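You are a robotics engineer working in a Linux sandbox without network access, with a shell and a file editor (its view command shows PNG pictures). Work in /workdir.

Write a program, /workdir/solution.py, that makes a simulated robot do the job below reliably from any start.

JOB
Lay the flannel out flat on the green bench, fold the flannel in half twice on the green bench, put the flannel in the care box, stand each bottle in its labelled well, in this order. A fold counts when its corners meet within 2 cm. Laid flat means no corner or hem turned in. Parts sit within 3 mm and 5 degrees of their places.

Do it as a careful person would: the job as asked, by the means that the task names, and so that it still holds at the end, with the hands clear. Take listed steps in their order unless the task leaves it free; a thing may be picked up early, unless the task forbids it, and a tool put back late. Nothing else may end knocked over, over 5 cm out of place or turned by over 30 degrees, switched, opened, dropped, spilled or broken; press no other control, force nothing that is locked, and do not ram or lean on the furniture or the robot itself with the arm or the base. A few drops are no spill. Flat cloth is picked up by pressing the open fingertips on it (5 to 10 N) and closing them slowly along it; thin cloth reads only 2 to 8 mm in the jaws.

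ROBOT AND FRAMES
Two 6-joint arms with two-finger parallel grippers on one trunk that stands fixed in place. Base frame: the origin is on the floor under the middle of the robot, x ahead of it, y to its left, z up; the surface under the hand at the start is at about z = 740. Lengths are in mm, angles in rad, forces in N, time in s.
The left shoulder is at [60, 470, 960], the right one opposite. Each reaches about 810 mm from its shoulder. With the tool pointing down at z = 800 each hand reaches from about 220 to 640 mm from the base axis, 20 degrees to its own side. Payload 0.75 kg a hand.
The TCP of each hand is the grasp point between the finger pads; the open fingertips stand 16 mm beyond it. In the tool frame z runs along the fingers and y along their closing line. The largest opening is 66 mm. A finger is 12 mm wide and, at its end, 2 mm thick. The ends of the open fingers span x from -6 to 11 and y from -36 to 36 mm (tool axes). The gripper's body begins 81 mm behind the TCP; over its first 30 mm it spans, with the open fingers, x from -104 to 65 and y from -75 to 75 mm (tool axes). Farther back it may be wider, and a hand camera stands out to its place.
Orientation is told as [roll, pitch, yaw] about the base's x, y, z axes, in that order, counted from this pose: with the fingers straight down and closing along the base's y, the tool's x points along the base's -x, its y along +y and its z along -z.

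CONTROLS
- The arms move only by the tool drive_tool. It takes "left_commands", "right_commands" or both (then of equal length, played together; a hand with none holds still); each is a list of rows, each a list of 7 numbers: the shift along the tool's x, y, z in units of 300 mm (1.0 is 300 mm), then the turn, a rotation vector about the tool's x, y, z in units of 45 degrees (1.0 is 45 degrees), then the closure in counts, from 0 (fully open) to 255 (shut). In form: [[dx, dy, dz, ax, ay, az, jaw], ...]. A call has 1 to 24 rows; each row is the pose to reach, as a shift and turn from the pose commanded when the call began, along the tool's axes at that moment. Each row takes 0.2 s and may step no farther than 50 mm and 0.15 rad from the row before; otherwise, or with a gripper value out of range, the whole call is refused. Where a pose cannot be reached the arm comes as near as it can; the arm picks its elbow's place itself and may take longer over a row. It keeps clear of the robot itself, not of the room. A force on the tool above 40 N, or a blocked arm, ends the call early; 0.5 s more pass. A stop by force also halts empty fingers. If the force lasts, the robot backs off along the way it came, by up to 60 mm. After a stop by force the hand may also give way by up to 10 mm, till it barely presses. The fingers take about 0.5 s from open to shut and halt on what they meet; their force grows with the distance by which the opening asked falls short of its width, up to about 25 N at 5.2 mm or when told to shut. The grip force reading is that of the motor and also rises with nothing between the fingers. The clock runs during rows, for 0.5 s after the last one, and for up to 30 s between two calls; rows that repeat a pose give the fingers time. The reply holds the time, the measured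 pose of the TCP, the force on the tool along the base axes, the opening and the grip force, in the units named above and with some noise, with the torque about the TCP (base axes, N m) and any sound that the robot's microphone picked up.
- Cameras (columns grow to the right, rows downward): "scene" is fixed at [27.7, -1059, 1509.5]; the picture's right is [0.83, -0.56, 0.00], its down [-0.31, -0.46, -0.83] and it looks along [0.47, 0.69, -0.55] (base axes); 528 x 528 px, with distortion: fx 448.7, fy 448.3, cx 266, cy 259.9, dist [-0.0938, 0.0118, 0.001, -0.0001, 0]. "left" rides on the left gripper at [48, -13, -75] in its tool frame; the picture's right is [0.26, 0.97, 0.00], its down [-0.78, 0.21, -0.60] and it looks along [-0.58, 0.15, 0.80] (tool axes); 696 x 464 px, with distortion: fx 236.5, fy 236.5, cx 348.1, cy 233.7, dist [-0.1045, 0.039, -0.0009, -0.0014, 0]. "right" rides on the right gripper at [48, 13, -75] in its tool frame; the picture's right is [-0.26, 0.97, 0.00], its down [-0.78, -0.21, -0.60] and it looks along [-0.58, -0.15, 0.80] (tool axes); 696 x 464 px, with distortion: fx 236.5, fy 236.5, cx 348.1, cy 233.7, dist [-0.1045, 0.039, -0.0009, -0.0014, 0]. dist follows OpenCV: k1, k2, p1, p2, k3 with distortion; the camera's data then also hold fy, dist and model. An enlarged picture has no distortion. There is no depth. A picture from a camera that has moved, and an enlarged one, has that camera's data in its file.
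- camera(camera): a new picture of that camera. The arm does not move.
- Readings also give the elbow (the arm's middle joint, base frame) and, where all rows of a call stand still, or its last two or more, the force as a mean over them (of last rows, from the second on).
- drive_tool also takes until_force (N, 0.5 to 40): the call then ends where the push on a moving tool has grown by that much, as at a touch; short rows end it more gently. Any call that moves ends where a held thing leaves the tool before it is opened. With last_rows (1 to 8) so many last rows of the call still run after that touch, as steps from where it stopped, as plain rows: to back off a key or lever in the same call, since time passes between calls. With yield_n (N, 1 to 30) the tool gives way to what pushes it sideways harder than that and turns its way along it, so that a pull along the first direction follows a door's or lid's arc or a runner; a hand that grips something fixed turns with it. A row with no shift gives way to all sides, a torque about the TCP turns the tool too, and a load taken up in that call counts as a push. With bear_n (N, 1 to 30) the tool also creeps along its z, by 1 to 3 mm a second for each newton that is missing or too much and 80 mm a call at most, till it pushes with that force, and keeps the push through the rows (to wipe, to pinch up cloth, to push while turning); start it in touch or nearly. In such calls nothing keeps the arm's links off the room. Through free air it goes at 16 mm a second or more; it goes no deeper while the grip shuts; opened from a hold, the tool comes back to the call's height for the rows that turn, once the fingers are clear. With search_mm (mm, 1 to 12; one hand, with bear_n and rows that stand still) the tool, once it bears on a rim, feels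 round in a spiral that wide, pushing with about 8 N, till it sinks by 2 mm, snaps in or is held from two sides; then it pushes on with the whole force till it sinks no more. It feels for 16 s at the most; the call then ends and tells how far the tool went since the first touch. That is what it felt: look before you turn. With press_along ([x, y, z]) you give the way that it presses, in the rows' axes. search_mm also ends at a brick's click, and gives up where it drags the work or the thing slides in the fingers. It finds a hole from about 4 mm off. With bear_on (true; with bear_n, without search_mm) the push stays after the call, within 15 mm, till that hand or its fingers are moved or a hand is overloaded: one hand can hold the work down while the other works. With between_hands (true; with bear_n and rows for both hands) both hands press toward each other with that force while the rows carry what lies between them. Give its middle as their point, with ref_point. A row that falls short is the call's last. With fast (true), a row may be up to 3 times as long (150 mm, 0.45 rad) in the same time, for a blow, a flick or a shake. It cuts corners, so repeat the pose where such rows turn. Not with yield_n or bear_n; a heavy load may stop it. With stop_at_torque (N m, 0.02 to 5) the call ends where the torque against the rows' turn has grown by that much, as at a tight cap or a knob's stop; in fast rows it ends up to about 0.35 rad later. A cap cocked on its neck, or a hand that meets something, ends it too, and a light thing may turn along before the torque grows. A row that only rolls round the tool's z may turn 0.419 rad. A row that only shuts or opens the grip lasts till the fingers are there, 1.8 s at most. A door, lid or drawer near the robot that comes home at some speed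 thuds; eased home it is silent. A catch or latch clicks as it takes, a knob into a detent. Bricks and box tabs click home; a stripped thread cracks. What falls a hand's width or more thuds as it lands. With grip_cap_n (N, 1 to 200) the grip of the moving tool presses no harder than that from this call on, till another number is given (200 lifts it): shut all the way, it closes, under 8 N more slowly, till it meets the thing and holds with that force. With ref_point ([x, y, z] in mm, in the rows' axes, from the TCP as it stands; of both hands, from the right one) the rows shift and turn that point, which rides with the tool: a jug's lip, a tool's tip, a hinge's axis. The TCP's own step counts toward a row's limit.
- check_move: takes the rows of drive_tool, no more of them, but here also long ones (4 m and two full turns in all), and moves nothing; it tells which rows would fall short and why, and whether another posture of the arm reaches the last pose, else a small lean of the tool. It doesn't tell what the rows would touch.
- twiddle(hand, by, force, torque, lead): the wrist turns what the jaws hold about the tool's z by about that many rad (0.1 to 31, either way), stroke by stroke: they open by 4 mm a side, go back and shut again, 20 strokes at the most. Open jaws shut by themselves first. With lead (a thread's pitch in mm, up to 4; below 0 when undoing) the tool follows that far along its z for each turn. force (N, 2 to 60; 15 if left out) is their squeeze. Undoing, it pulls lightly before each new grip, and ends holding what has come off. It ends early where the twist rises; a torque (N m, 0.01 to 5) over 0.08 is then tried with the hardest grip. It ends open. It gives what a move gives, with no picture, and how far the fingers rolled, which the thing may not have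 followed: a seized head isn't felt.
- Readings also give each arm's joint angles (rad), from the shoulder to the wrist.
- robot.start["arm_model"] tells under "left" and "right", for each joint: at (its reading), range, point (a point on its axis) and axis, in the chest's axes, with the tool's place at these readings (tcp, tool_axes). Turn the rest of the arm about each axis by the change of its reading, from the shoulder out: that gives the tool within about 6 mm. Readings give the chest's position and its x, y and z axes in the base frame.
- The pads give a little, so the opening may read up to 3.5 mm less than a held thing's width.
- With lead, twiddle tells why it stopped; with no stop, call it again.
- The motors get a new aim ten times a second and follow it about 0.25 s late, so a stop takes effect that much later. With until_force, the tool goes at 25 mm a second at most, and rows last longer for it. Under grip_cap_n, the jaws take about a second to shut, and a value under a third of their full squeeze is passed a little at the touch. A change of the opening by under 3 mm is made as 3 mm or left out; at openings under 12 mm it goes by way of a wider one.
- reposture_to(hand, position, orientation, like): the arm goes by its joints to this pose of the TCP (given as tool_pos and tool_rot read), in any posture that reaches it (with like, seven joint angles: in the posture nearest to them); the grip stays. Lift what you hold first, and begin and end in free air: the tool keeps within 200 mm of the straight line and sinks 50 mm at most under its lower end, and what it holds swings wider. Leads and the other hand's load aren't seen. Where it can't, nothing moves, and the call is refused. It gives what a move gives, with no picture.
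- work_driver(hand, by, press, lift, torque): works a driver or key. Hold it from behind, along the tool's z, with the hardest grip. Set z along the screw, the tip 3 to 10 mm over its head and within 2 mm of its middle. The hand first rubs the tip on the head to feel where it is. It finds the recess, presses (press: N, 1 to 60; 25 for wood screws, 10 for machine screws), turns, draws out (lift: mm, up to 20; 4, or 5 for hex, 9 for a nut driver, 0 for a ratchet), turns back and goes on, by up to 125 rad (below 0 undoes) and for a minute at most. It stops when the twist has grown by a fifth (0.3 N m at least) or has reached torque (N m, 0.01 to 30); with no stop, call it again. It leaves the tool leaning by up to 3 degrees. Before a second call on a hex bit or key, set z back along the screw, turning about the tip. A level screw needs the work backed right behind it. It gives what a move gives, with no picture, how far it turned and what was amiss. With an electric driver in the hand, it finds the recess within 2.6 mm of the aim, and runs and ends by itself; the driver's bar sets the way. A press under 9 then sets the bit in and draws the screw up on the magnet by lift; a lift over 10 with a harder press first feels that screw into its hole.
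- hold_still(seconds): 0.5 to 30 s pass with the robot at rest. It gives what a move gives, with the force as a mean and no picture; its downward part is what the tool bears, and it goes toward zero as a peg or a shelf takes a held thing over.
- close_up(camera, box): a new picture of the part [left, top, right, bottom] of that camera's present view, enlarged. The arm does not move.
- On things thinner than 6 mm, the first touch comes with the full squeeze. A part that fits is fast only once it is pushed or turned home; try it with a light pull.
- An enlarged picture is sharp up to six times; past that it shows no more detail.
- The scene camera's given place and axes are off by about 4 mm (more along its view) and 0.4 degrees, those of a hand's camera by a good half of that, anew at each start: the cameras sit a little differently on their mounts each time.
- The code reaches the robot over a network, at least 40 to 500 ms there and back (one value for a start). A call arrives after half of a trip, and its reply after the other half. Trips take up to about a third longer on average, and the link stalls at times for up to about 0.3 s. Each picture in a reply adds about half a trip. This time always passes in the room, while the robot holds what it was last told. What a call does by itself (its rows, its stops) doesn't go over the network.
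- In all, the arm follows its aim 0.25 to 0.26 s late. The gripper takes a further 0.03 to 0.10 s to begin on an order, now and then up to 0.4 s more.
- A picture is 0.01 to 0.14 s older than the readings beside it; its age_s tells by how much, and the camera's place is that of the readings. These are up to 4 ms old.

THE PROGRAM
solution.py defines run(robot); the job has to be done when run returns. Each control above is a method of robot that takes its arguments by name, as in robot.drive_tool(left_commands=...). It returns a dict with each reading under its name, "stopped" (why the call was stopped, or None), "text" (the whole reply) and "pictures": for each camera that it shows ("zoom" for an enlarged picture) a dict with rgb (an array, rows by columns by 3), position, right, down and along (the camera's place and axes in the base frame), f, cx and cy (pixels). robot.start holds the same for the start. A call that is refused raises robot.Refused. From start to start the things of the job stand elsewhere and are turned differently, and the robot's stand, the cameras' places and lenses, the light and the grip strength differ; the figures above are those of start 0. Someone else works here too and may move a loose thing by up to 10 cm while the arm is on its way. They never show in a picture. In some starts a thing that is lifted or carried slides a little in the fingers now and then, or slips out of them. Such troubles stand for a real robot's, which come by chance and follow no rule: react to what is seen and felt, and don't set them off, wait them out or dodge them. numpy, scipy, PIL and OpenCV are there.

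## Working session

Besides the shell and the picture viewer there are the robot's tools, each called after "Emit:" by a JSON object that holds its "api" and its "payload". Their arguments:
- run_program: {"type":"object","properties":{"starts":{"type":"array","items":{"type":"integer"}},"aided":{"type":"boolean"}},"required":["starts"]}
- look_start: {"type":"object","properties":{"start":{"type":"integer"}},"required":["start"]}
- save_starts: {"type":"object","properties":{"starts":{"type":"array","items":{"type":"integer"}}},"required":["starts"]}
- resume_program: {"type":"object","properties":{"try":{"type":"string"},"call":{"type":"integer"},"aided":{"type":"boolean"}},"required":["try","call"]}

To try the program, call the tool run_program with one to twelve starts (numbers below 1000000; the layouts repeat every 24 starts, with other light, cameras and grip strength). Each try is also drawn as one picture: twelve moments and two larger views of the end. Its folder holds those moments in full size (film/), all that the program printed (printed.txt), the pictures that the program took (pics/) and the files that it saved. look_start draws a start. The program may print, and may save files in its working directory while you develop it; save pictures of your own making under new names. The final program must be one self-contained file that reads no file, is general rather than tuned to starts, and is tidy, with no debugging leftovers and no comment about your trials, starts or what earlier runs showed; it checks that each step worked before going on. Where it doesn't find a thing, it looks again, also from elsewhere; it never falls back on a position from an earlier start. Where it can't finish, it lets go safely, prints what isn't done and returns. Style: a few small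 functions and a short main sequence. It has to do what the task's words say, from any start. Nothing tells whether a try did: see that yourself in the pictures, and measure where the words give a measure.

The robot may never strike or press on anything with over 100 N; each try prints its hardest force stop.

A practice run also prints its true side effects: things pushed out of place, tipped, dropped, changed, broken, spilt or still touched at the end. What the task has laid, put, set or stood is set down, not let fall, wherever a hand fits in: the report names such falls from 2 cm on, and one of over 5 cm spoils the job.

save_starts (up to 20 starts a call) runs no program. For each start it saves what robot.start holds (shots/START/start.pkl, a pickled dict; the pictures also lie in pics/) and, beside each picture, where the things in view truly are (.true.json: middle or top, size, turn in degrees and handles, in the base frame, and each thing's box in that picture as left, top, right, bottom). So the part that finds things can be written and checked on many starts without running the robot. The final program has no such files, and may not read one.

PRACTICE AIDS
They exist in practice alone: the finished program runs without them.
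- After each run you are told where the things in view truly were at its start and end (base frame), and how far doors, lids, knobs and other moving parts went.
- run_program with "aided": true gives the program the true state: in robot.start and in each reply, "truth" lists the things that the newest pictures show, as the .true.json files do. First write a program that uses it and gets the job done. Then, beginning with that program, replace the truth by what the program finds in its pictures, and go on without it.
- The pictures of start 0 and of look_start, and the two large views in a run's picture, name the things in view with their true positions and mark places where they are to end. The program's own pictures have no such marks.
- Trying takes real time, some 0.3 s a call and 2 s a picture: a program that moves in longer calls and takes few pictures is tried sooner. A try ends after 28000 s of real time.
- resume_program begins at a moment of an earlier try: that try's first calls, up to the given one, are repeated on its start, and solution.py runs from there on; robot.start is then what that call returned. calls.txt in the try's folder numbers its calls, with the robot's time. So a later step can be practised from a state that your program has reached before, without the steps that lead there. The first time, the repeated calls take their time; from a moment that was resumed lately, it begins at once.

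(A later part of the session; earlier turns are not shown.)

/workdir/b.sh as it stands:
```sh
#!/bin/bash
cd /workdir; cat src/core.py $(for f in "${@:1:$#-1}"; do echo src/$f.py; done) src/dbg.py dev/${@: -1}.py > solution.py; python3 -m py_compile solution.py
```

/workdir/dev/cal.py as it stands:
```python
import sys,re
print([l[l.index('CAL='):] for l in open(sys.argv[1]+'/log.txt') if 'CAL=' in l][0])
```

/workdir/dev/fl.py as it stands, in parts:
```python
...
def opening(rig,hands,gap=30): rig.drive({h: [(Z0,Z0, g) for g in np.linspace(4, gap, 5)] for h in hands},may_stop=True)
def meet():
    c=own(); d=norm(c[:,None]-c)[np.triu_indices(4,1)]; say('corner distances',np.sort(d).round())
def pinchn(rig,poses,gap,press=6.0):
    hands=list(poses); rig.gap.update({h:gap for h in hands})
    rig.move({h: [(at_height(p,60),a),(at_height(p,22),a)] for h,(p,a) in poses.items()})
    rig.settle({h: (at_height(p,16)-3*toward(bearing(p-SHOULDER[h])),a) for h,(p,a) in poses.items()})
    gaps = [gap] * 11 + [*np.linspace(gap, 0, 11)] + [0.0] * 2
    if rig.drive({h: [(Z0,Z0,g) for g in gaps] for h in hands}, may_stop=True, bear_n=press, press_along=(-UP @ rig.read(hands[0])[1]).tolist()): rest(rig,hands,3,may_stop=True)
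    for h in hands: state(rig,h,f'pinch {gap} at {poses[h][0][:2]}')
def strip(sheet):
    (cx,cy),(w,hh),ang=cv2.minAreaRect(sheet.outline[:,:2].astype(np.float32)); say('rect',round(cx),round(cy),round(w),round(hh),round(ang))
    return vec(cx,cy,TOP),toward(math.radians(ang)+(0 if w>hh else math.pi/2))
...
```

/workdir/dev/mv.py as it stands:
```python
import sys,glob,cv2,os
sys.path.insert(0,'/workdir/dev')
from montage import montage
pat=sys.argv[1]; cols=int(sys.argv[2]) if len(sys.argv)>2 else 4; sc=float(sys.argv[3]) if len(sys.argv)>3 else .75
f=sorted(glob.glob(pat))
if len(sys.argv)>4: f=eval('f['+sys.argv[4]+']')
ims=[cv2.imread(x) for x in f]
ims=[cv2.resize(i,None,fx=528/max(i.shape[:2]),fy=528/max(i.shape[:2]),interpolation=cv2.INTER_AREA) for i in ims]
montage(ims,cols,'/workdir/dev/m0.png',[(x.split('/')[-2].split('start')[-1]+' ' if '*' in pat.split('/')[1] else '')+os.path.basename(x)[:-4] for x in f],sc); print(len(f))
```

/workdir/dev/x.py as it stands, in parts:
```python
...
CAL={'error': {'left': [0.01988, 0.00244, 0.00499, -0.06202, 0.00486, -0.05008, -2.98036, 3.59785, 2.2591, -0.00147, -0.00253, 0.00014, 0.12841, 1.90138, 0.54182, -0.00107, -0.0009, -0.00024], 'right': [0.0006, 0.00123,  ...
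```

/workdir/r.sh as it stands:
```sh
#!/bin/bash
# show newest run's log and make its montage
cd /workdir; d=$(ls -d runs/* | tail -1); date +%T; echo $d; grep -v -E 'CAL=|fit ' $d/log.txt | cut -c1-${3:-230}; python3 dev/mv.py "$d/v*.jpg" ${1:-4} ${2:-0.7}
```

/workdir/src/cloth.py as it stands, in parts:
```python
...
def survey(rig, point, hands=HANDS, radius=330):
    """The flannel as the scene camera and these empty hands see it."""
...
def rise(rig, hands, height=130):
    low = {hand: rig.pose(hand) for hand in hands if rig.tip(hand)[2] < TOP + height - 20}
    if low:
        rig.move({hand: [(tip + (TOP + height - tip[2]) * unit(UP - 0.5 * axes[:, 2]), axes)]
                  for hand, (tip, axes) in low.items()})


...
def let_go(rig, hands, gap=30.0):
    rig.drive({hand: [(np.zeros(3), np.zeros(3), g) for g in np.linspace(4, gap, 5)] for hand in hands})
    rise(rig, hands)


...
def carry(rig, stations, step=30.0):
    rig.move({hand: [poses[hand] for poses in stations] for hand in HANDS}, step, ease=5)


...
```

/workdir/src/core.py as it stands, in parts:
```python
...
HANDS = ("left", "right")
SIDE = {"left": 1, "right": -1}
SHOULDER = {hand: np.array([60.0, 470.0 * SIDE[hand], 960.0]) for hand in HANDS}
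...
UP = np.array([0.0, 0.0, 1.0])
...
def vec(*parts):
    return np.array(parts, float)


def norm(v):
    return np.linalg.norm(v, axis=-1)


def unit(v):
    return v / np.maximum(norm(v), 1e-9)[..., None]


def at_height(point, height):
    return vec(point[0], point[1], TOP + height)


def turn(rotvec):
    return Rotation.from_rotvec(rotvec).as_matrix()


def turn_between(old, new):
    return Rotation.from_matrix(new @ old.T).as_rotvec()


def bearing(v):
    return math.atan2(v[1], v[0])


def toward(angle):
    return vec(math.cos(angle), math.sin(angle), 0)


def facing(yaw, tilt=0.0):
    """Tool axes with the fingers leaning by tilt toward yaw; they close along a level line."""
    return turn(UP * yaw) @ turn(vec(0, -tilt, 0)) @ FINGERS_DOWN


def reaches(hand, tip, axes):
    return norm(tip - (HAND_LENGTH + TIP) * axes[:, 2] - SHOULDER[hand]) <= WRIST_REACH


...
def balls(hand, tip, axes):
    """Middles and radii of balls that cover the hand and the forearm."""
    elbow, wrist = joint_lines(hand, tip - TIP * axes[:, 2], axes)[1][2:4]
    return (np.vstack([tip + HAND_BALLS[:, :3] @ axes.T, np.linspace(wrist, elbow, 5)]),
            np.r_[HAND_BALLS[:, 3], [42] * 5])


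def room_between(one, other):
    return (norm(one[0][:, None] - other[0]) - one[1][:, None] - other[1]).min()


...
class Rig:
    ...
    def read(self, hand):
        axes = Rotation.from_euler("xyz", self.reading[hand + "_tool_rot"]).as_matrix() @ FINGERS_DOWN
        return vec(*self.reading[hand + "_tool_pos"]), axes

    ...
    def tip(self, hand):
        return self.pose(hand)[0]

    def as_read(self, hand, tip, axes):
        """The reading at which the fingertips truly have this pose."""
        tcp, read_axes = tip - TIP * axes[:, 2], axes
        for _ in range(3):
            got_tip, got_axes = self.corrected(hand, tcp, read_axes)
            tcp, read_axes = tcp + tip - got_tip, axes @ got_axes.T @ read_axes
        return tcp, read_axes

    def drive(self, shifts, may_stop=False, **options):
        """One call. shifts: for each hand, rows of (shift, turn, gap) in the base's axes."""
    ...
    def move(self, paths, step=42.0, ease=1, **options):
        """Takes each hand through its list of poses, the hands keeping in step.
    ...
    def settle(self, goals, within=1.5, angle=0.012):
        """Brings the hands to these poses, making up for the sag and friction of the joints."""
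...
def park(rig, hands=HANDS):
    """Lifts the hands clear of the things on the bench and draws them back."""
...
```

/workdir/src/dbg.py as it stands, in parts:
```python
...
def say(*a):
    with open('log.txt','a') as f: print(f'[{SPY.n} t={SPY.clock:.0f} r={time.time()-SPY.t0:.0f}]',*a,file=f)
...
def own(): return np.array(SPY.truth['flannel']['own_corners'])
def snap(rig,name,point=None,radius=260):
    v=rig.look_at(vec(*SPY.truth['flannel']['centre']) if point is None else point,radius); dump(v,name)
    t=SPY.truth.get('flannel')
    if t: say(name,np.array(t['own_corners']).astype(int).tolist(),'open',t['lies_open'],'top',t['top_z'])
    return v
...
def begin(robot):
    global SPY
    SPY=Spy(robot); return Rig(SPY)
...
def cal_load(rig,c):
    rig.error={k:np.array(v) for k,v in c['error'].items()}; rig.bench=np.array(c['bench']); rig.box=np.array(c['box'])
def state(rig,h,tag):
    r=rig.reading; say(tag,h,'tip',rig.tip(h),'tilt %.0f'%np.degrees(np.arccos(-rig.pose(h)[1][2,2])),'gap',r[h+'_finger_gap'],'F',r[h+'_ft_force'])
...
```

View /workdir/dev/m0.png

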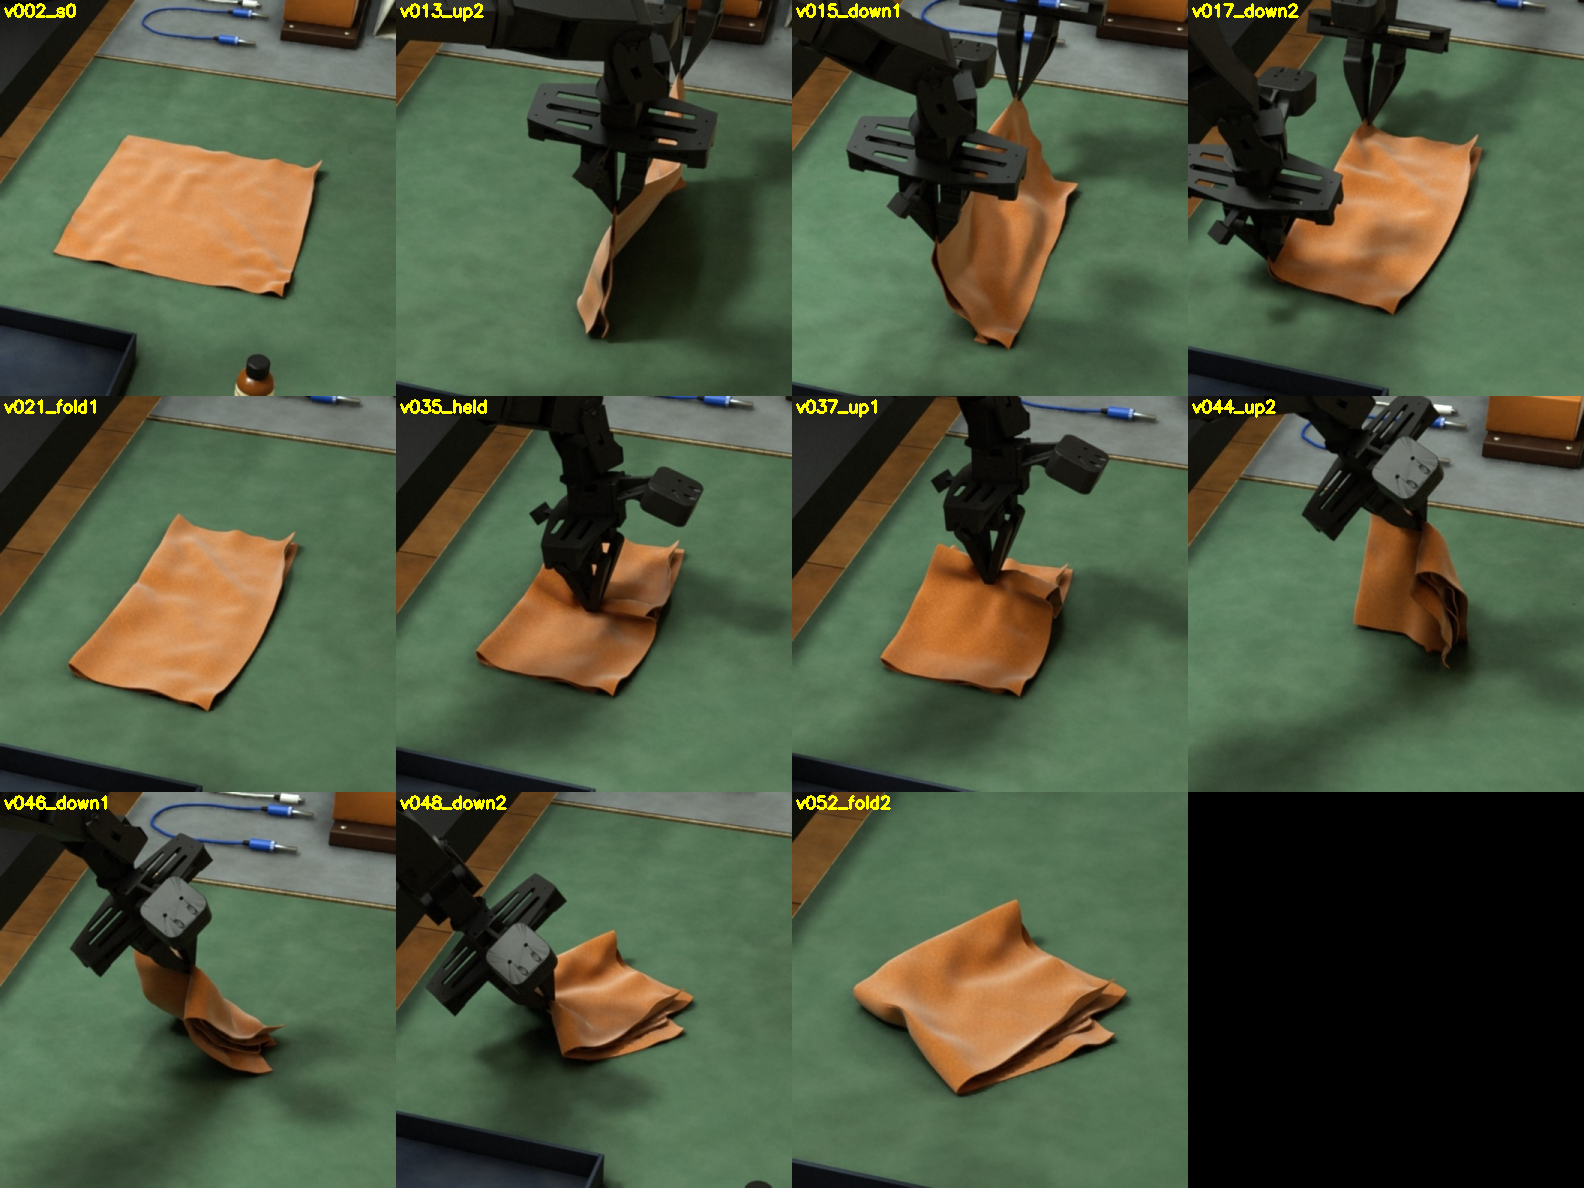

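```bash
cd /workdir; cat >> dev/fl.py <<'E'
def down(rig,h): return (-UP @ rig.read(h)[1]).tolist()
def bear(rig,h,rows,n): return rig.drive({h:rows},may_stop=True,bear_n=n,press_along=down(rig,h))
def fit_tilt(h,p,yaw,t=0.0):
    while not reaches(h,at_height(p,-25),facing(yaw,t)) and t<.9: t+=.02
    return facing(yaw,t)
def spread(rig,hands,gap,n=3,outward=None):
    gaps=[0.0]*6+[*np.linspace(3,gap,10)]+[gap]
    rig.drive({h:[(Z0 if outward is None else outward[h]*g/2,Z0,g) for g in gaps] for h in hands},may_stop=True,bear_n=n,press_along=down(rig,hands[0]))
E
cat > dev/e12.py <<'E'
def run(robot):
    rig=begin(robot); cal_load(rig,CAL)
    snap(rig,'s0'); c=own()+vec(-3,0,0)
    # T1: stroke the ear flat
    h='left'; p=c[1]; out=unit(vec(1,1,0)); ax=fit_tilt(h,p+20*out,bearing(p-SHOULDER[h]))
    rig.gap[h]=0; rig.move({h:[(at_height(p-25*out,100),ax),(at_height(p-25*out,20),ax)]}); rig.settle({h:(at_height(p-25*out,10),ax)})
    snap(rig,'t1a',p,110)
    rig.move({h:[(at_height(p+12*out,10),ax)]},8); snap(rig,'t1b',p,110)
    bear(rig,h,[(Z0,Z0,0)]*8,2); state(rig,h,'pressed'); snap(rig,'t1c',p,110); rise(rig,[h]); snap(rig,'t1d',p,110)
    park(rig,[h])
    # T2: Q pinch, spread release
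    h='right'; c=own()+vec(-3,0,0); p=c[3]+vec(6,24,0); ax=facing(0)
    rig.move({h:[(at_height(p,100),ax)]}); pinchn(rig,{h:(p,ax)},36); snap(rig,'t2a',p,110)
    rig.move({h:[(at_height(p,60),ax)]},15); snap(rig,'t2b',p,110)
    rig.settle({h:(at_height(p,8),ax)}); spread(rig,[h],44); state(rig,h,'spread'); rise(rig,[h]); snap(rig,'t2c',p,110); park(rig,[h])
    # T3: D pinch, plain release, then spread
    h='left'; c=own()+vec(-3,0,0); p=c[0]+vec(15,-15,0); ax=facing(-math.pi/4)
    rig.move({h:[(at_height(p,100),ax)]}); pinchn(rig,{h:(p,ax)},32); snap(rig,'t3a',p,110)
    rig.move({h:[(at_height(p,60),ax)]},15); snap(rig,'t3b',p,110)
    rig.settle({h:(at_height(p,8),ax)}); let_go(rig,[h]); snap(rig,'t3c',p,110)
    rig.gap[h]=0; rig.move({h:[(at_height(p,20),ax)]}); rig.settle({h:(at_height(p,10),ax)}); spread(rig,[h],30); rise(rig,[h]); snap(rig,'t3d',p,110)
E
(cat dev/fl.py dev/e12.py; python3 dev/cal.py runs/012_start2) > dev/x.py; ./b.sh cloth x
```

```text
(no output)
```

Emit:
{"api": "resume_program", "payload": {"try": "012_start2", "call": 223, "aided": true}}

```text
start 2: the program ran to its end; ended at 456 s after 57 calls; force stops 0; side effects: none; picture: runs/017_start2/film.png
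truly, at the start (base frame, mm): flannel middle [394.0, 102.0, 763.0], its own corners [[455.0, 103.0, 741.0], [478.0, 40.0, 763.0], [357.0, 38.0, 741.0], [364.0, 232.0, 741.0]], 24% lying open; green bench top [498.0, -130.0, 740.0], turned -90.0 degrees; care box top [368.0, -394.0, 744.0], turned -90.0 degrees; polish bottle middle [616.0, -368.0, 791.0], turned 53.0 degrees; oil bottle middle [696.0, -484.0, 785.0], turned -8.0 degrees; care box middle [368.0, -420.0, 756.0], turned -90.0 degrees
truly, at the end (base frame, mm): flannel middle [465.0, 28.0, 743.0], its own corners [[329.0, 189.0, 746.0], [603.0, 174.0, 758.0], [602.0, -134.0, 743.0], [315.0, -114.0, 742.0]], 94% lying open; green bench top [498.0, -130.0, 740.0], turned -90.0 degrees; care box top [368.0, -394.0, 744.0], turned -90.0 degrees; polish bottle middle [616.0, -368.0, 791.0], turned 53.0 degrees; oil bottle middle [696.0, -484.0, 785.0], turned -8.0 degrees; care box middle [368.0, -420.0, 756.0], turned -90.0 degrees; blue plug middle [416.0, 540.0, 747.0], turned -90.0 degrees
```

```bash
/workdir/r.sh 4 0.75
```

```text
11:55:48
runs/017_start2
[2 t=365 r=2] s0 [[331, 179, 741], [615, 164, 760], [612, -137, 744], [326, -134, 743]] open 0.96 top 760.0
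[9 t=375 r=15] t1a [[331, 179, 741], [615, 164, 760], [612, -137, 744], [326, -134, 743]] open 0.96 top 760.0
[11 t=378 r=20] t1b [[331, 179, 741], [617, 165, 758], [612, -137, 744], [326, -134, 743]] open 0.96 top 758.0
[12 t=380 r=24] pressed left tip [619.8 171.3 744.9] tilt 19 gap 0.0 F [-9.2, 5.6, 5.1]
[13 t=380 r=25] t1c [[331, 179, 741], [617, 164, 758], [612, -137, 744], [326, -134, 743]] open 0.96 top 758.0
[15 t=382 r=29] t1d [[331, 179, 741], [616, 165, 758], [612, -137, 744], [326, -134, 743]] open 0.96 top 758.0
[24 t=402 r=52] pinch 36 at [ 329. -110.] right tip [ 332.5 -107.8  743. ] tilt 2 gap 0.0 F [-5.7, -6.8, 10.9]
[25 t=402 r=54] t2a [[331, 179, 741], [617, 165, 758], [611, -137, 744], [329, -120, 740]] open 0.95 top 758.0
[27 t=404 r=58] t2b [[331, 179, 741], [617, 165, 758], [611, -137, 744], [326, -132, 743]] open 0.96 top 758.0
[31 t=412 r=72] spread right tip [ 330.2 -109.7  742.7] tilt 0 gap 43.5 F [0.7, -0.4, 7.7]
[33 t=413 r=76] t2c [[331, 179, 741], [617, 165, 758], [610, -140, 744], [324, -128, 741]] open 0.96 top 758.0
[38 t=432 r=105] pinch 32 at [343. 164.] left tip [342.3 165.3 742.3] tilt 0 gap 3.0 F [-2.7, 3.1, 10.2]
[39 t=432 r=107] t3a [[333, 180, 751], [610, 169, 758], [609, -140, 743], [320, -125, 742]] open 0.94 top 758.0
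[41 t=434 r=114] t3b [[326, 185, 792], [602, 175, 758], [602, -134, 743], [315, -114, 742]] open 0.91 top 792.0
[48 t=442 r=134] t3c [[329, 182, 756], [602, 175, 758], [602, -134, 743], [315, -114, 742]] open 0.92 top 762.0
[57 t=455 r=163] t3d [[329, 189, 746], [603, 174, 758], [602, -134, 743], [315, -114, 742]] open 0.94 top 758.0
12
```

View /workdir/dev/m0.png

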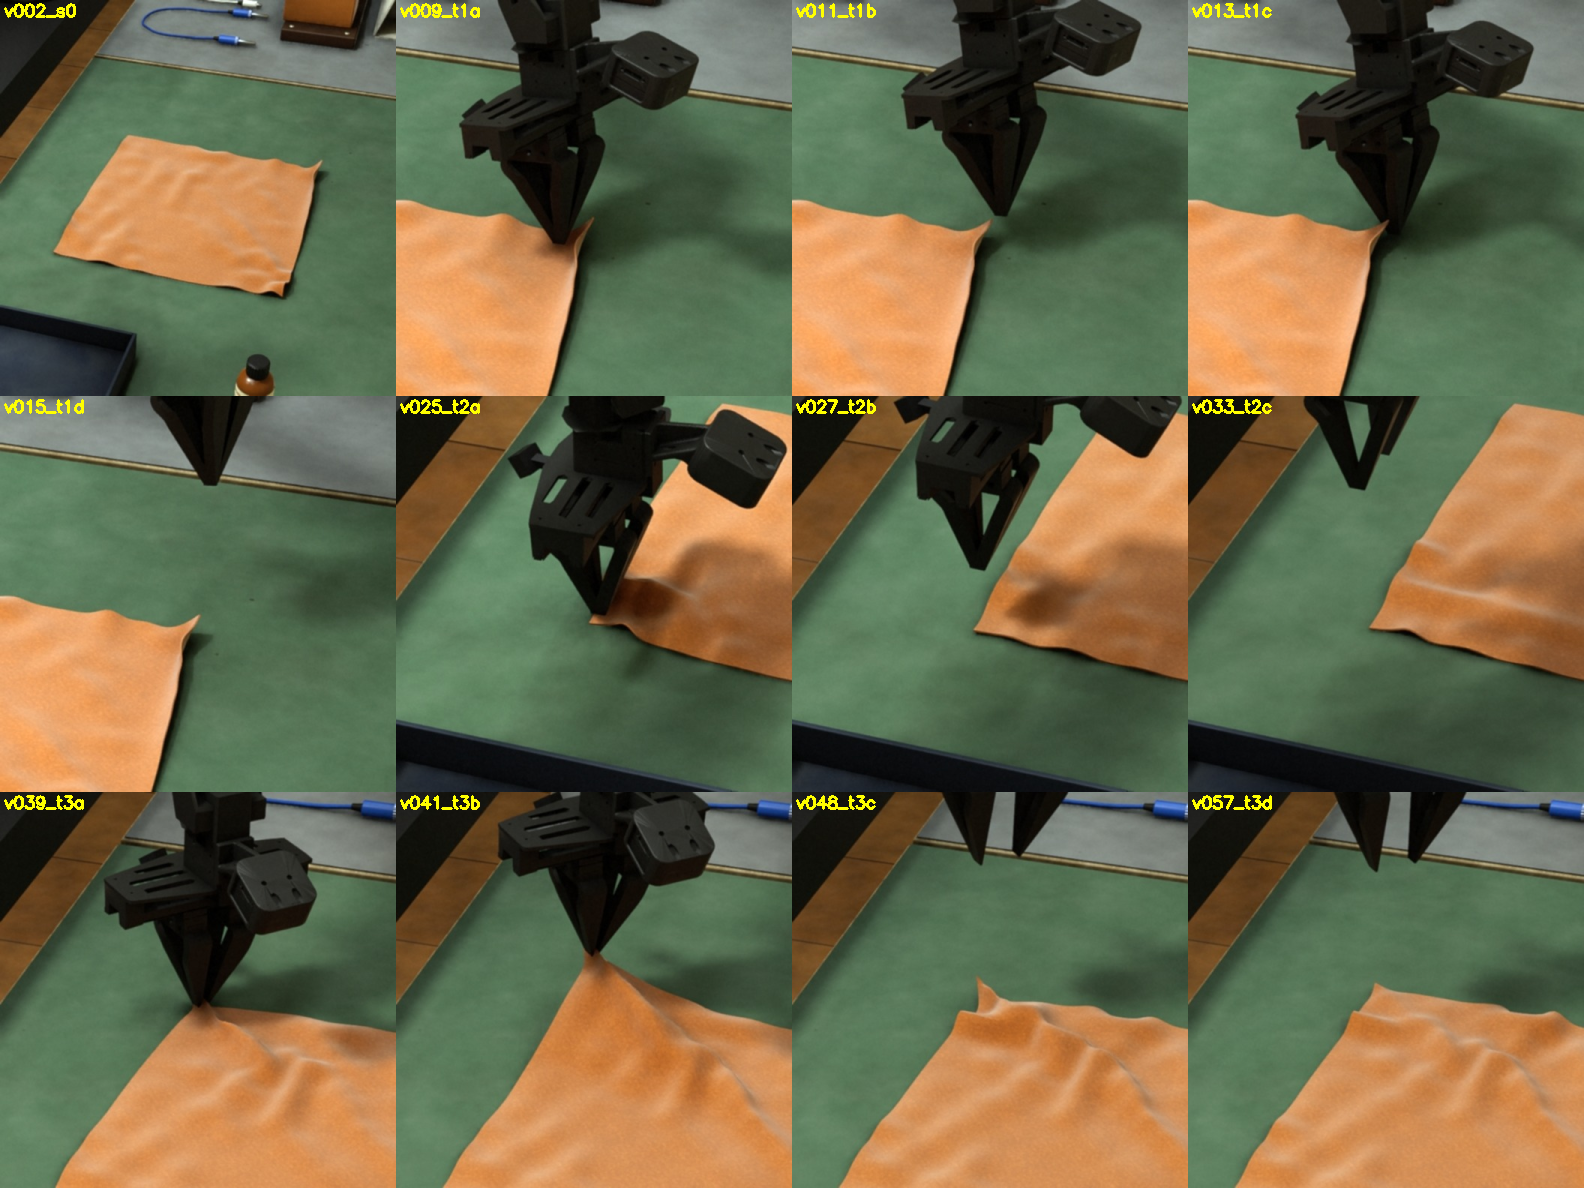

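```bash
cd /workdir; cat >> dev/fl.py <<'E'
def rows_to(rig,stations,**k):
    "one row per station"
    sh={}
    for h in stations[0]:
        tcp,a=rig.read(h); sh[h]=[]
        for s in stations:
            g=rig.as_read(h,*s[h]); sh[h].append((g[0]-tcp,turn_between(a,g[1]),rig.gap[h]))
    return rig.drive(sh,**k)
E
cat > dev/e11.py <<'E'
P=dict(gap=44,inset=14,taut=3)
def run(robot):
    rig=begin(robot); cal_load(rig,CAL)
    snap(rig,'s0'); c=own(); c[1,0]+=10; c+=vec(-3,0,0)
    mids={'left':(c[0]+c[1])/2,'right':(c[3]+c[2])/2}
    across=unit((mids['left']-mids['right'])*[1,1,0]); ahead=np.cross(across,UP)
    places={h:mids[h]-SIDE[h]*across*P['inset'] for h in HANDS}
    axes={h:facing(bearing(-SIDE[h]*across),0.35) for h in HANDS}
    rig.move({h:[(at_height(places[h],130)+SIDE[h]*50*Y,axes[h])] for h in HANDS})
    pinchn(rig,{h:(places[h],axes[h]) for h in HANDS},P['gap'])
    half=(norm(places['left']-places['right'])+P['taut'])/2; mid=(rig.tip('left')+rig.tip('right'))/2
    def at(x,z,lean=0,y=mid[1]): return {h:(at_height(vec(x,y,0)+SIDE[h]*half*across,z),turn(-Y*lean)@axes[h]) for h in HANDS}
    L=137
    carry(rig,[at(mid[0],40),at(mid[0],L+20)],22)
    for k,(lean,fast) in enumerate([(.6,1),(.6,1),(0,1),(.6,0)]):
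        carry(rig,[at(400 if k else 470,L+30,lean/2),at(560,L+25,lean)],22); rig.settle(at(560,L+14,lean),2,.1); snap(rig,'up',vec(530,-100,800),130)
        if fast: rows_to(rig,[at(490,L+4,lean),at(400,L-45,lean),at(385,L-60,lean),at(385,L-60,lean)],fast=True)
        else: carry(rig,[at(460,L-22,lean),at(385,L-60,lean)],15)
        snap(rig,'half',vec(460,-100,780),130); state(rig,'right','half')
        carry(rig,[at(315,14,lean/2)],18); snap(rig,'down',vec(400,-100,760),130); meet()
    opening(rig,HANDS); rise(rig,HANDS); park(rig); snap(rig,'fold1',None,200); meet()
E
(cat dev/fl.py dev/e11.py; python3 dev/cal.py runs/012_start2) > dev/x.py; ./b.sh cloth x
```

```text
(no output)
```

Emit:
{"api": "resume_program", "payload": {"try": "012_start2", "call": 223, "aided": true}}

```text
start 2: the program ran to its end; ended at 457 s after 54 calls; force stops 0; side effects: none; picture: runs/018_start2/film.png
truly, at the start (base frame, mm): flannel middle [394.0, 102.0, 763.0], its own corners [[455.0, 103.0, 741.0], [478.0, 40.0, 763.0], [357.0, 38.0, 741.0], [364.0, 232.0, 741.0]], 24% lying open; green bench top [498.0, -130.0, 740.0], turned -90.0 degrees; care box top [368.0, -394.0, 744.0], turned -90.0 degrees; polish bottle middle [616.0, -368.0, 791.0], turned 53.0 degrees; oil bottle middle [696.0, -484.0, 785.0], turned -8.0 degrees; care box middle [368.0, -420.0, 756.0], turned -90.0 degrees
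truly, at the end (base frame, mm): flannel middle [395.0, 10.0, 743.0], its own corners [[472.0, 165.0, 742.0], [464.0, 160.0, 761.0], [449.0, -151.0, 742.0], [448.0, -150.0, 741.0]], 50% lying open; green bench top [498.0, -130.0, 740.0], turned -90.0 degrees; care box top [368.0, -394.0, 744.0], turned -90.0 degrees; polish bottle middle [616.0, -368.0, 791.0], turned 53.0 degrees; oil bottle middle [696.0, -484.0, 785.0], turned -8.0 degrees; care box middle [368.0, -420.0, 756.0], turned -90.0 degrees; blue plug middle [416.0, 540.0, 747.0], turned -90.0 degrees; blue lead middle [299.0, 600.0, 743.0]
```

```bash
/workdir/r.sh 5 0.62
```

```text
12:04:00
runs/018_start2
[2 t=365 r=2] s0 [[331, 179, 741], [615, 164, 760], [612, -137, 744], [326, -134, 743]] open 0.96 top 760.0
[10 t=388 r=41] pinch 44 at [474.6 157.5] left tip [483.2 151.3 745.4] tilt 22 gap 2.7 F [-6.1, 3.8, 9.2]
[10 t=388 r=41] pinch 44 at [ 466.4 -121.5] right tip [ 470.4 -117.2  746.4] tilt 21 gap 2.7 F [-4.5, -3.7, 10.1]
[18 t=399 r=81] up [[570, 176, 750], [605, 169, 766], [581, -140, 758], [560, -137, 751]] open 0.15 top 897.0
[20 t=402 r=90] half [[492, 175, 741], [488, 168, 757], [492, -140, 742], [493, -138, 741]] open 0.39 top 839.0
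[20 t=402 r=90] half right tip [ 383.7 -122.2  814.3] tilt 40 gap 2.7 F [3.2, 2.2, 0.6]
[22 t=405 r=101] down [[476, 165, 741], [466, 160, 761], [447, -149, 742], [448, -148, 741]] open 0.48 top 778.0
[22 t=405 r=101] corner distances [  2.  23. 309. 310. 314. 315.]
[25 t=412 r=122] up [[578, 178, 753], [602, 170, 768], [579, -139, 759], [562, -136, 751]] open 0.14 top 900.0
[27 t=414 r=131] half [[506, 177, 741], [498, 172, 758], [496, -137, 742], [496, -136, 741]] open 0.4 top 832.0
[27 t=414 r=131] half right tip [ 389.  -117.4  816.4] tilt 41 gap 2.7 F [2.9, 1.8, 1.5]
[29 t=418 r=145] down [[465, 163, 741], [454, 157, 761], [440, -153, 742], [441, -152, 741]] open 0.5 top 765.0
[29 t=418 r=145] corner distances [  2.  24. 310. 311. 316. 317.]
[35 t=428 r=175] up [[575, 176, 753], [603, 168, 764], [578, -140, 757], [563, -138, 754]] open 0.11 top 901.0
[37 t=430 r=183] half [[497, 165, 741], [491, 159, 759], [467, -149, 742], [466, -147, 741]] open 0.35 top 834.0
[37 t=430 r=183] half right tip [ 385.2 -120.6  825.4] tilt 20 gap 2.7 F [10.0, 8.0, -3.5]
[39 t=434 r=193] down [[460, 172, 741], [452, 165, 761], [446, -146, 742], [446, -145, 741]] open 0.48 top 775.0
[39 t=434 r=193] corner distances [  1.  23. 311. 312. 317. 318.]
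[46 t=444 r=218] up [[592, 178, 758], [614, 170, 774], [584, -138, 761], [566, -136, 752]] open 0.15 top 903.0
[48 t=446 r=221] half [[594, 178, 759], [615, 169, 774], [586, -138, 761], [566, -136, 753]] open 0.15 top 903.0
[48 t=446 r=221] half right tip [ 558.3 -123.3  892.2] tilt 40 gap 2.7 F [3.8, 2.4, 2.6]
[50 t=451 r=235] down [[471, 166, 741], [462, 160, 761], [448, -151, 742], [448, -150, 741]] open 0.49 top 769.0
[50 t=451 r=235] corner distances [  1.  23. 311. 312. 317. 318.]
[54 t=457 r=243] fold1 [[472, 165, 742], [464, 160, 761], [449, -151, 742], [448, -150, 741]] open 0.5 top 761.0
[54 t=457 r=243] corner distances [  2.  21. 311. 312. 316. 317.]
14
```

View /workdir/dev/m0.png

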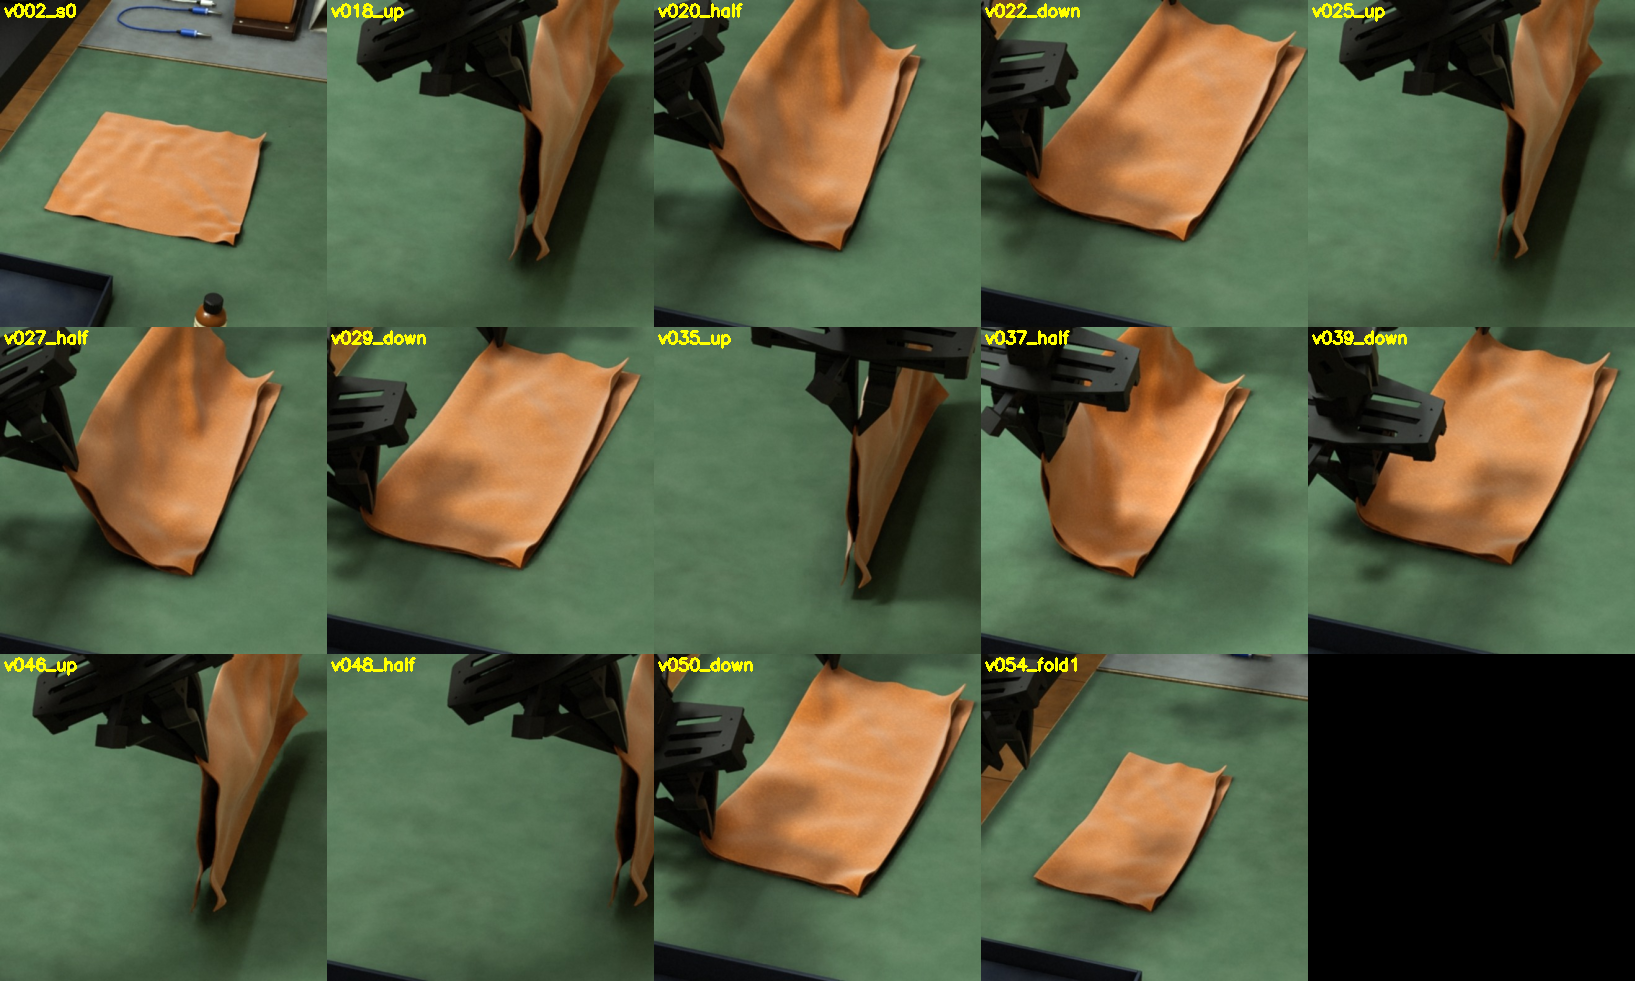

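```bash
cd /workdir; python3 - <<'E'
s=open('src/dbg.py').read()
s=s.replace("""            return r
        return call""","""            if name=='drive_tool':
                import re
                t=[l for l in r['text'].split('\\n') if not re.match(r'^(clock|left_|right_|chest)',l) and l.strip()]
                t=' | '.join(t)
                if not r.get('stopped') and re.search('short|near|reach|limit|thud|sound|slid|slip',t): say('TEXT',t[:300])
            return r
        return call""",1)
open('src/dbg.py','w').write(s)
E
cat >> dev/fl.py <<'E'
def dab(rig,h,p,ax,n=4):
    rig.gap[h]=0; rig.move({h:[(at_height(p,32),ax)]}); rig.settle({h:(at_height(p,22)-2*toward(bearing(p-SHOULDER[h])),ax)})
    bear(rig,h,[(Z0,Z0,0)]*12,n); t=rig.tip(h); rig.move({h:[(at_height(t,45),ax)]}); return t
E
cat > dev/e11.py <<'E'
P=dict(gap=44,inset=14,taut=3)
def run(robot):
    rig=begin(robot); cal_load(rig,CAL)
    snap(rig,'s0'); c=own(); c[1]=(622,170,741); c+=vec(-3,0,0)
    out=unit(vec(1,1,0)); ax=fit_tilt('left',c[1],-math.pi/4)
    rig.move({'left':[(at_height(c[1],100),ax)]})
    for d in (26,16,8):
        t=dab(rig,'left',c[1]-d*out,ax); say('dab',d,t); snap(rig,'dab',c[1],100)
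    mids={'left':(c[0]+c[1])/2,'right':(c[3]+c[2])/2}
    across=unit((mids['left']-mids['right'])*[1,1,0]); ahead=np.cross(across,UP)
    places={h:mids[h]-SIDE[h]*across*P['inset'] for h in HANDS}
    axes={h:facing(bearing(-SIDE[h]*across),0.35) for h in HANDS}
    rig.move({h:[(at_height(places[h],130)+SIDE[h]*50*Y,axes[h])] for h in HANDS})
    pinchn(rig,{h:(places[h],axes[h]) for h in HANDS},P['gap'])
    half=(norm(places['left']-places['right'])+P['taut'])/2; mid=(rig.tip('left')+rig.tip('right'))/2
    def at(x,z,lean=0,y=mid[1]): return {h:(at_height(vec(x,y,0)+SIDE[h]*half*across,z),turn(-Y*lean)@axes[h]) for h in HANDS}
    L=137; lean=.3; y0=65
    carry(rig,[at(mid[0],40),at(mid[0],L+20),at(540,L+25,lean,y0)],22); rig.settle(at(540,L+14,lean,y0),2,.1)
    rows_to(rig,[at(470,L+4,lean,y0),at(385,L-45,lean,y0),at(370,L-60,lean,y0),at(370,L-60,lean,y0)],fast=True)
    carry(rig,[at(315,14,lean/2,y0)],18)
    opening(rig,HANDS); rise(rig,HANDS); park(rig); snap(rig,'fold1',None,200); meet()
    sheet=survey(rig,vec(390,y0,740))
    p,long=strip(sheet); long*=np.sign(long[1]); ahead=np.cross(long,UP); yaw=bearing(ahead)
    near=sheet.outline[np.abs((sheet.outline-p)@long)<25]; lo,hi=((near-p)@ahead).min(),((near-p)@ahead).max(); say('lo hi',lo,hi)
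    poses={'right':(p+(lo+12)*ahead,facing(yaw,.75)),'left':(p+(hi-16)*ahead,facing(yaw,0))}
    say('room',room_between(balls('left',*poses['left']),balls('right',*poses['right'])))
    rig.move({h:[(at_height(poses[h][0],130)+SIDE[h]*(30*X+60*Y),poses[h][1])] for h in HANDS})
    pinchn(rig,poses,50); snap(rig,'held',None,160)
    mid=(rig.tip('left')+rig.tip('right'))/2; half=(rig.tip('left')-rig.tip('right'))*[.5,.5,0]; half+=1.5*unit(half)
    def at(p,z,rot,lean=0): 
        R=turn(UP*rot); return {h:(at_height(p+SIDE[h]*R@half,z),turn(-Y*lean)@R@poses[h][1]) for h in HANDS}
    L=137; rot=math.pi/2-yaw; y1=-20
    carry(rig,[at(mid,40,0),at(mid,L+30,0)],22); snap(rig,'up',at_height(mid,90),160)
    carry(rig,[at(vec(420,30,0),L+30,rot/2,.1),at(vec(530,y1,0),L+25,rot,.5)],22); rig.settle(at(vec(530,y1,0),L+14,rot,.5),2,.1); snap(rig,'up2',vec(530,y1,830),160)
    rows_to(rig,[at(vec(x,y1,0),z,rot,.5) for x,z in ((460,L+4),(380,L-45),(365,L-60),(365,L-60))],fast=True)
    carry(rig,[at(vec(315,y1,0),18,rot,.2)],18); snap(rig,'down',None,160)
    opening(rig,HANDS); rise(rig,HANDS); park(rig); snap(rig,'fold2',None,130); meet()
E
(cat dev/fl.py dev/e11.py; python3 dev/cal.py runs/012_start2) > dev/x.py; ./b.sh cloth x
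```

```text
(no output)
```

Emit:
{"api": "resume_program", "payload": {"try": "012_start2", "call": 223, "aided": true}}

```text
start 2: the program ran to its end; ended at 496 s after 75 calls; force stops 0; side effects: none; picture: runs/019_start2/film.png
truly, at the start (base frame, mm): flannel middle [394.0, 102.0, 763.0], its own corners [[455.0, 103.0, 741.0], [478.0, 40.0, 763.0], [357.0, 38.0, 741.0], [364.0, 232.0, 741.0]], 24% lying open; green bench top [498.0, -130.0, 740.0], turned -90.0 degrees; care box top [368.0, -394.0, 744.0], turned -90.0 degrees; polish bottle middle [616.0, -368.0, 791.0], turned 53.0 degrees; oil bottle middle [696.0, -484.0, 785.0], turned -8.0 degrees; care box middle [368.0, -420.0, 756.0], turned -90.0 degrees
truly, at the end (base frame, mm): flannel middle [375.0, -11.0, 745.0], its own corners [[454.0, 57.0, 741.0], [400.0, 39.0, 741.0], [453.0, 51.0, 747.0], [456.0, 52.0, 742.0]], 28% lying open; green bench top [498.0, -130.0, 740.0], turned -90.0 degrees; care box top [368.0, -394.0, 744.0], turned -90.0 degrees; polish bottle middle [616.0, -368.0, 791.0], turned 53.0 degrees; oil bottle middle [696.0, -484.0, 785.0], turned -8.0 degrees; blue plug middle [416.0, 540.0, 747.0], turned -90.0 degrees; care box middle [368.0, -420.0, 756.0], turned -90.0 degrees; blue lead middle [299.0, 600.0, 743.0]; blue plug middle [416.0, 660.0, 747.0], turned -90.0 degrees; white plug middle [410.0, 709.0, 746.0], turned -90.0 degrees
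```

```bash
/workdir/r.sh 4 0.7 330
```

```text
12:10:14
runs/019_start2
[2 t=365 r=2] s0 [[331, 179, 741], [615, 164, 760], [612, -137, 744], [326, -134, 743]] open 0.96 top 760.0
[11 t=381 r=24] dab 26 [605.1 148.9 745.4]
[12 t=381 r=25] dab [[331, 179, 741], [619, 164, 755], [612, -137, 744], [326, -134, 743]] open 0.96 top 756.0
[20 t=392 r=41] dab 16 [611.2 159.  745.2]
[21 t=392 r=43] dab [[331, 179, 741], [622, 164, 746], [612, -137, 744], [326, -134, 743]] open 0.96 top 755.0
[29 t=403 r=58] dab 8 [610.4 166.1 743.5]
[30 t=403 r=59] dab [[331, 179, 741], [622, 164, 746], [612, -137, 744], [326, -134, 743]] open 0.96 top 755.0
[38 t=424 r=100] pinch 44 at [473.2 160.5] left tip [472.4 162.2 745.2] tilt 20 gap 2.7 F [-1.0, 1.2, 8.6]
[38 t=424 r=100] pinch 44 at [ 466.3 -121.5] right tip [ 473.7 -115.2  746.6] tilt 21 gap 2.7 F [-5.0, -2.9, 10.3]
[46 t=441 r=138] fold1 [[456, 217, 741], [454, 210, 749], [448, -101, 741], [448, -99, 741]] open 0.51 top 756.0
[46 t=441 r=138] corner distances [  2.  11. 309. 311. 316. 318.]
[50 t=444 r=144] rect 382 60 320 153 88
[50 t=444 r=144] lo hi -73.72459595353361 76.54502363354794
[50 t=444 r=144] room 44.89895868172961
[58 t=468 r=197] pinch 50 at [320.5  62. ] right tip [324.2  67.1 750.1] tilt 44 gap 4.8 F [-1.3, -2.4, 9.8]
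[58 t=468 r=197] pinch 50 at [442.7  57.9] left tip [427.3  61.2 742.3] tilt 2 gap 3.9 F [6.9, -5.5, 12.1]
[59 t=468 r=199] held [[464, 197, 741], [468, 178, 749], [445, -81, 741], [446, -78, 741]] open 0.43 top 766.0
[61 t=472 r=212] up [[466, 66, 741], [462, 69, 758], [456, 34, 744], [456, 45, 741]] open 0.13 top 895.0
[68 t=482 r=252] up2 [[536, 63, 744], [520, 64, 764], [553, 59, 755], [539, 54, 745]] open 0.07 top 904.0
[69 t=484 r=258] TEXT right hand out of reach, approached as far as the arm can: row 2 (row 2: joint 6 at its end (1 is at the shoulder); short by 13.0 mm and 0.017 rad) | left joints allow a turn about the tool's z of: [5.934, 0.0] | right joints allow a turn about the tool's z of: [6.109, 0.0]
[71 t=487 r=271] down [[453, 57, 741], [400, 39, 741], [453, 51, 746], [455, 52, 742]] open 0.24 top 788.0
[75 t=496 r=289] fold2 [[454, 57, 741], [400, 39, 741], [453, 51, 747], [456, 52, 742]] open 0.28 top 758.0
[75 t=496 r=289] corner distances [ 5.  6.  9. 55. 57. 57.]
10
```

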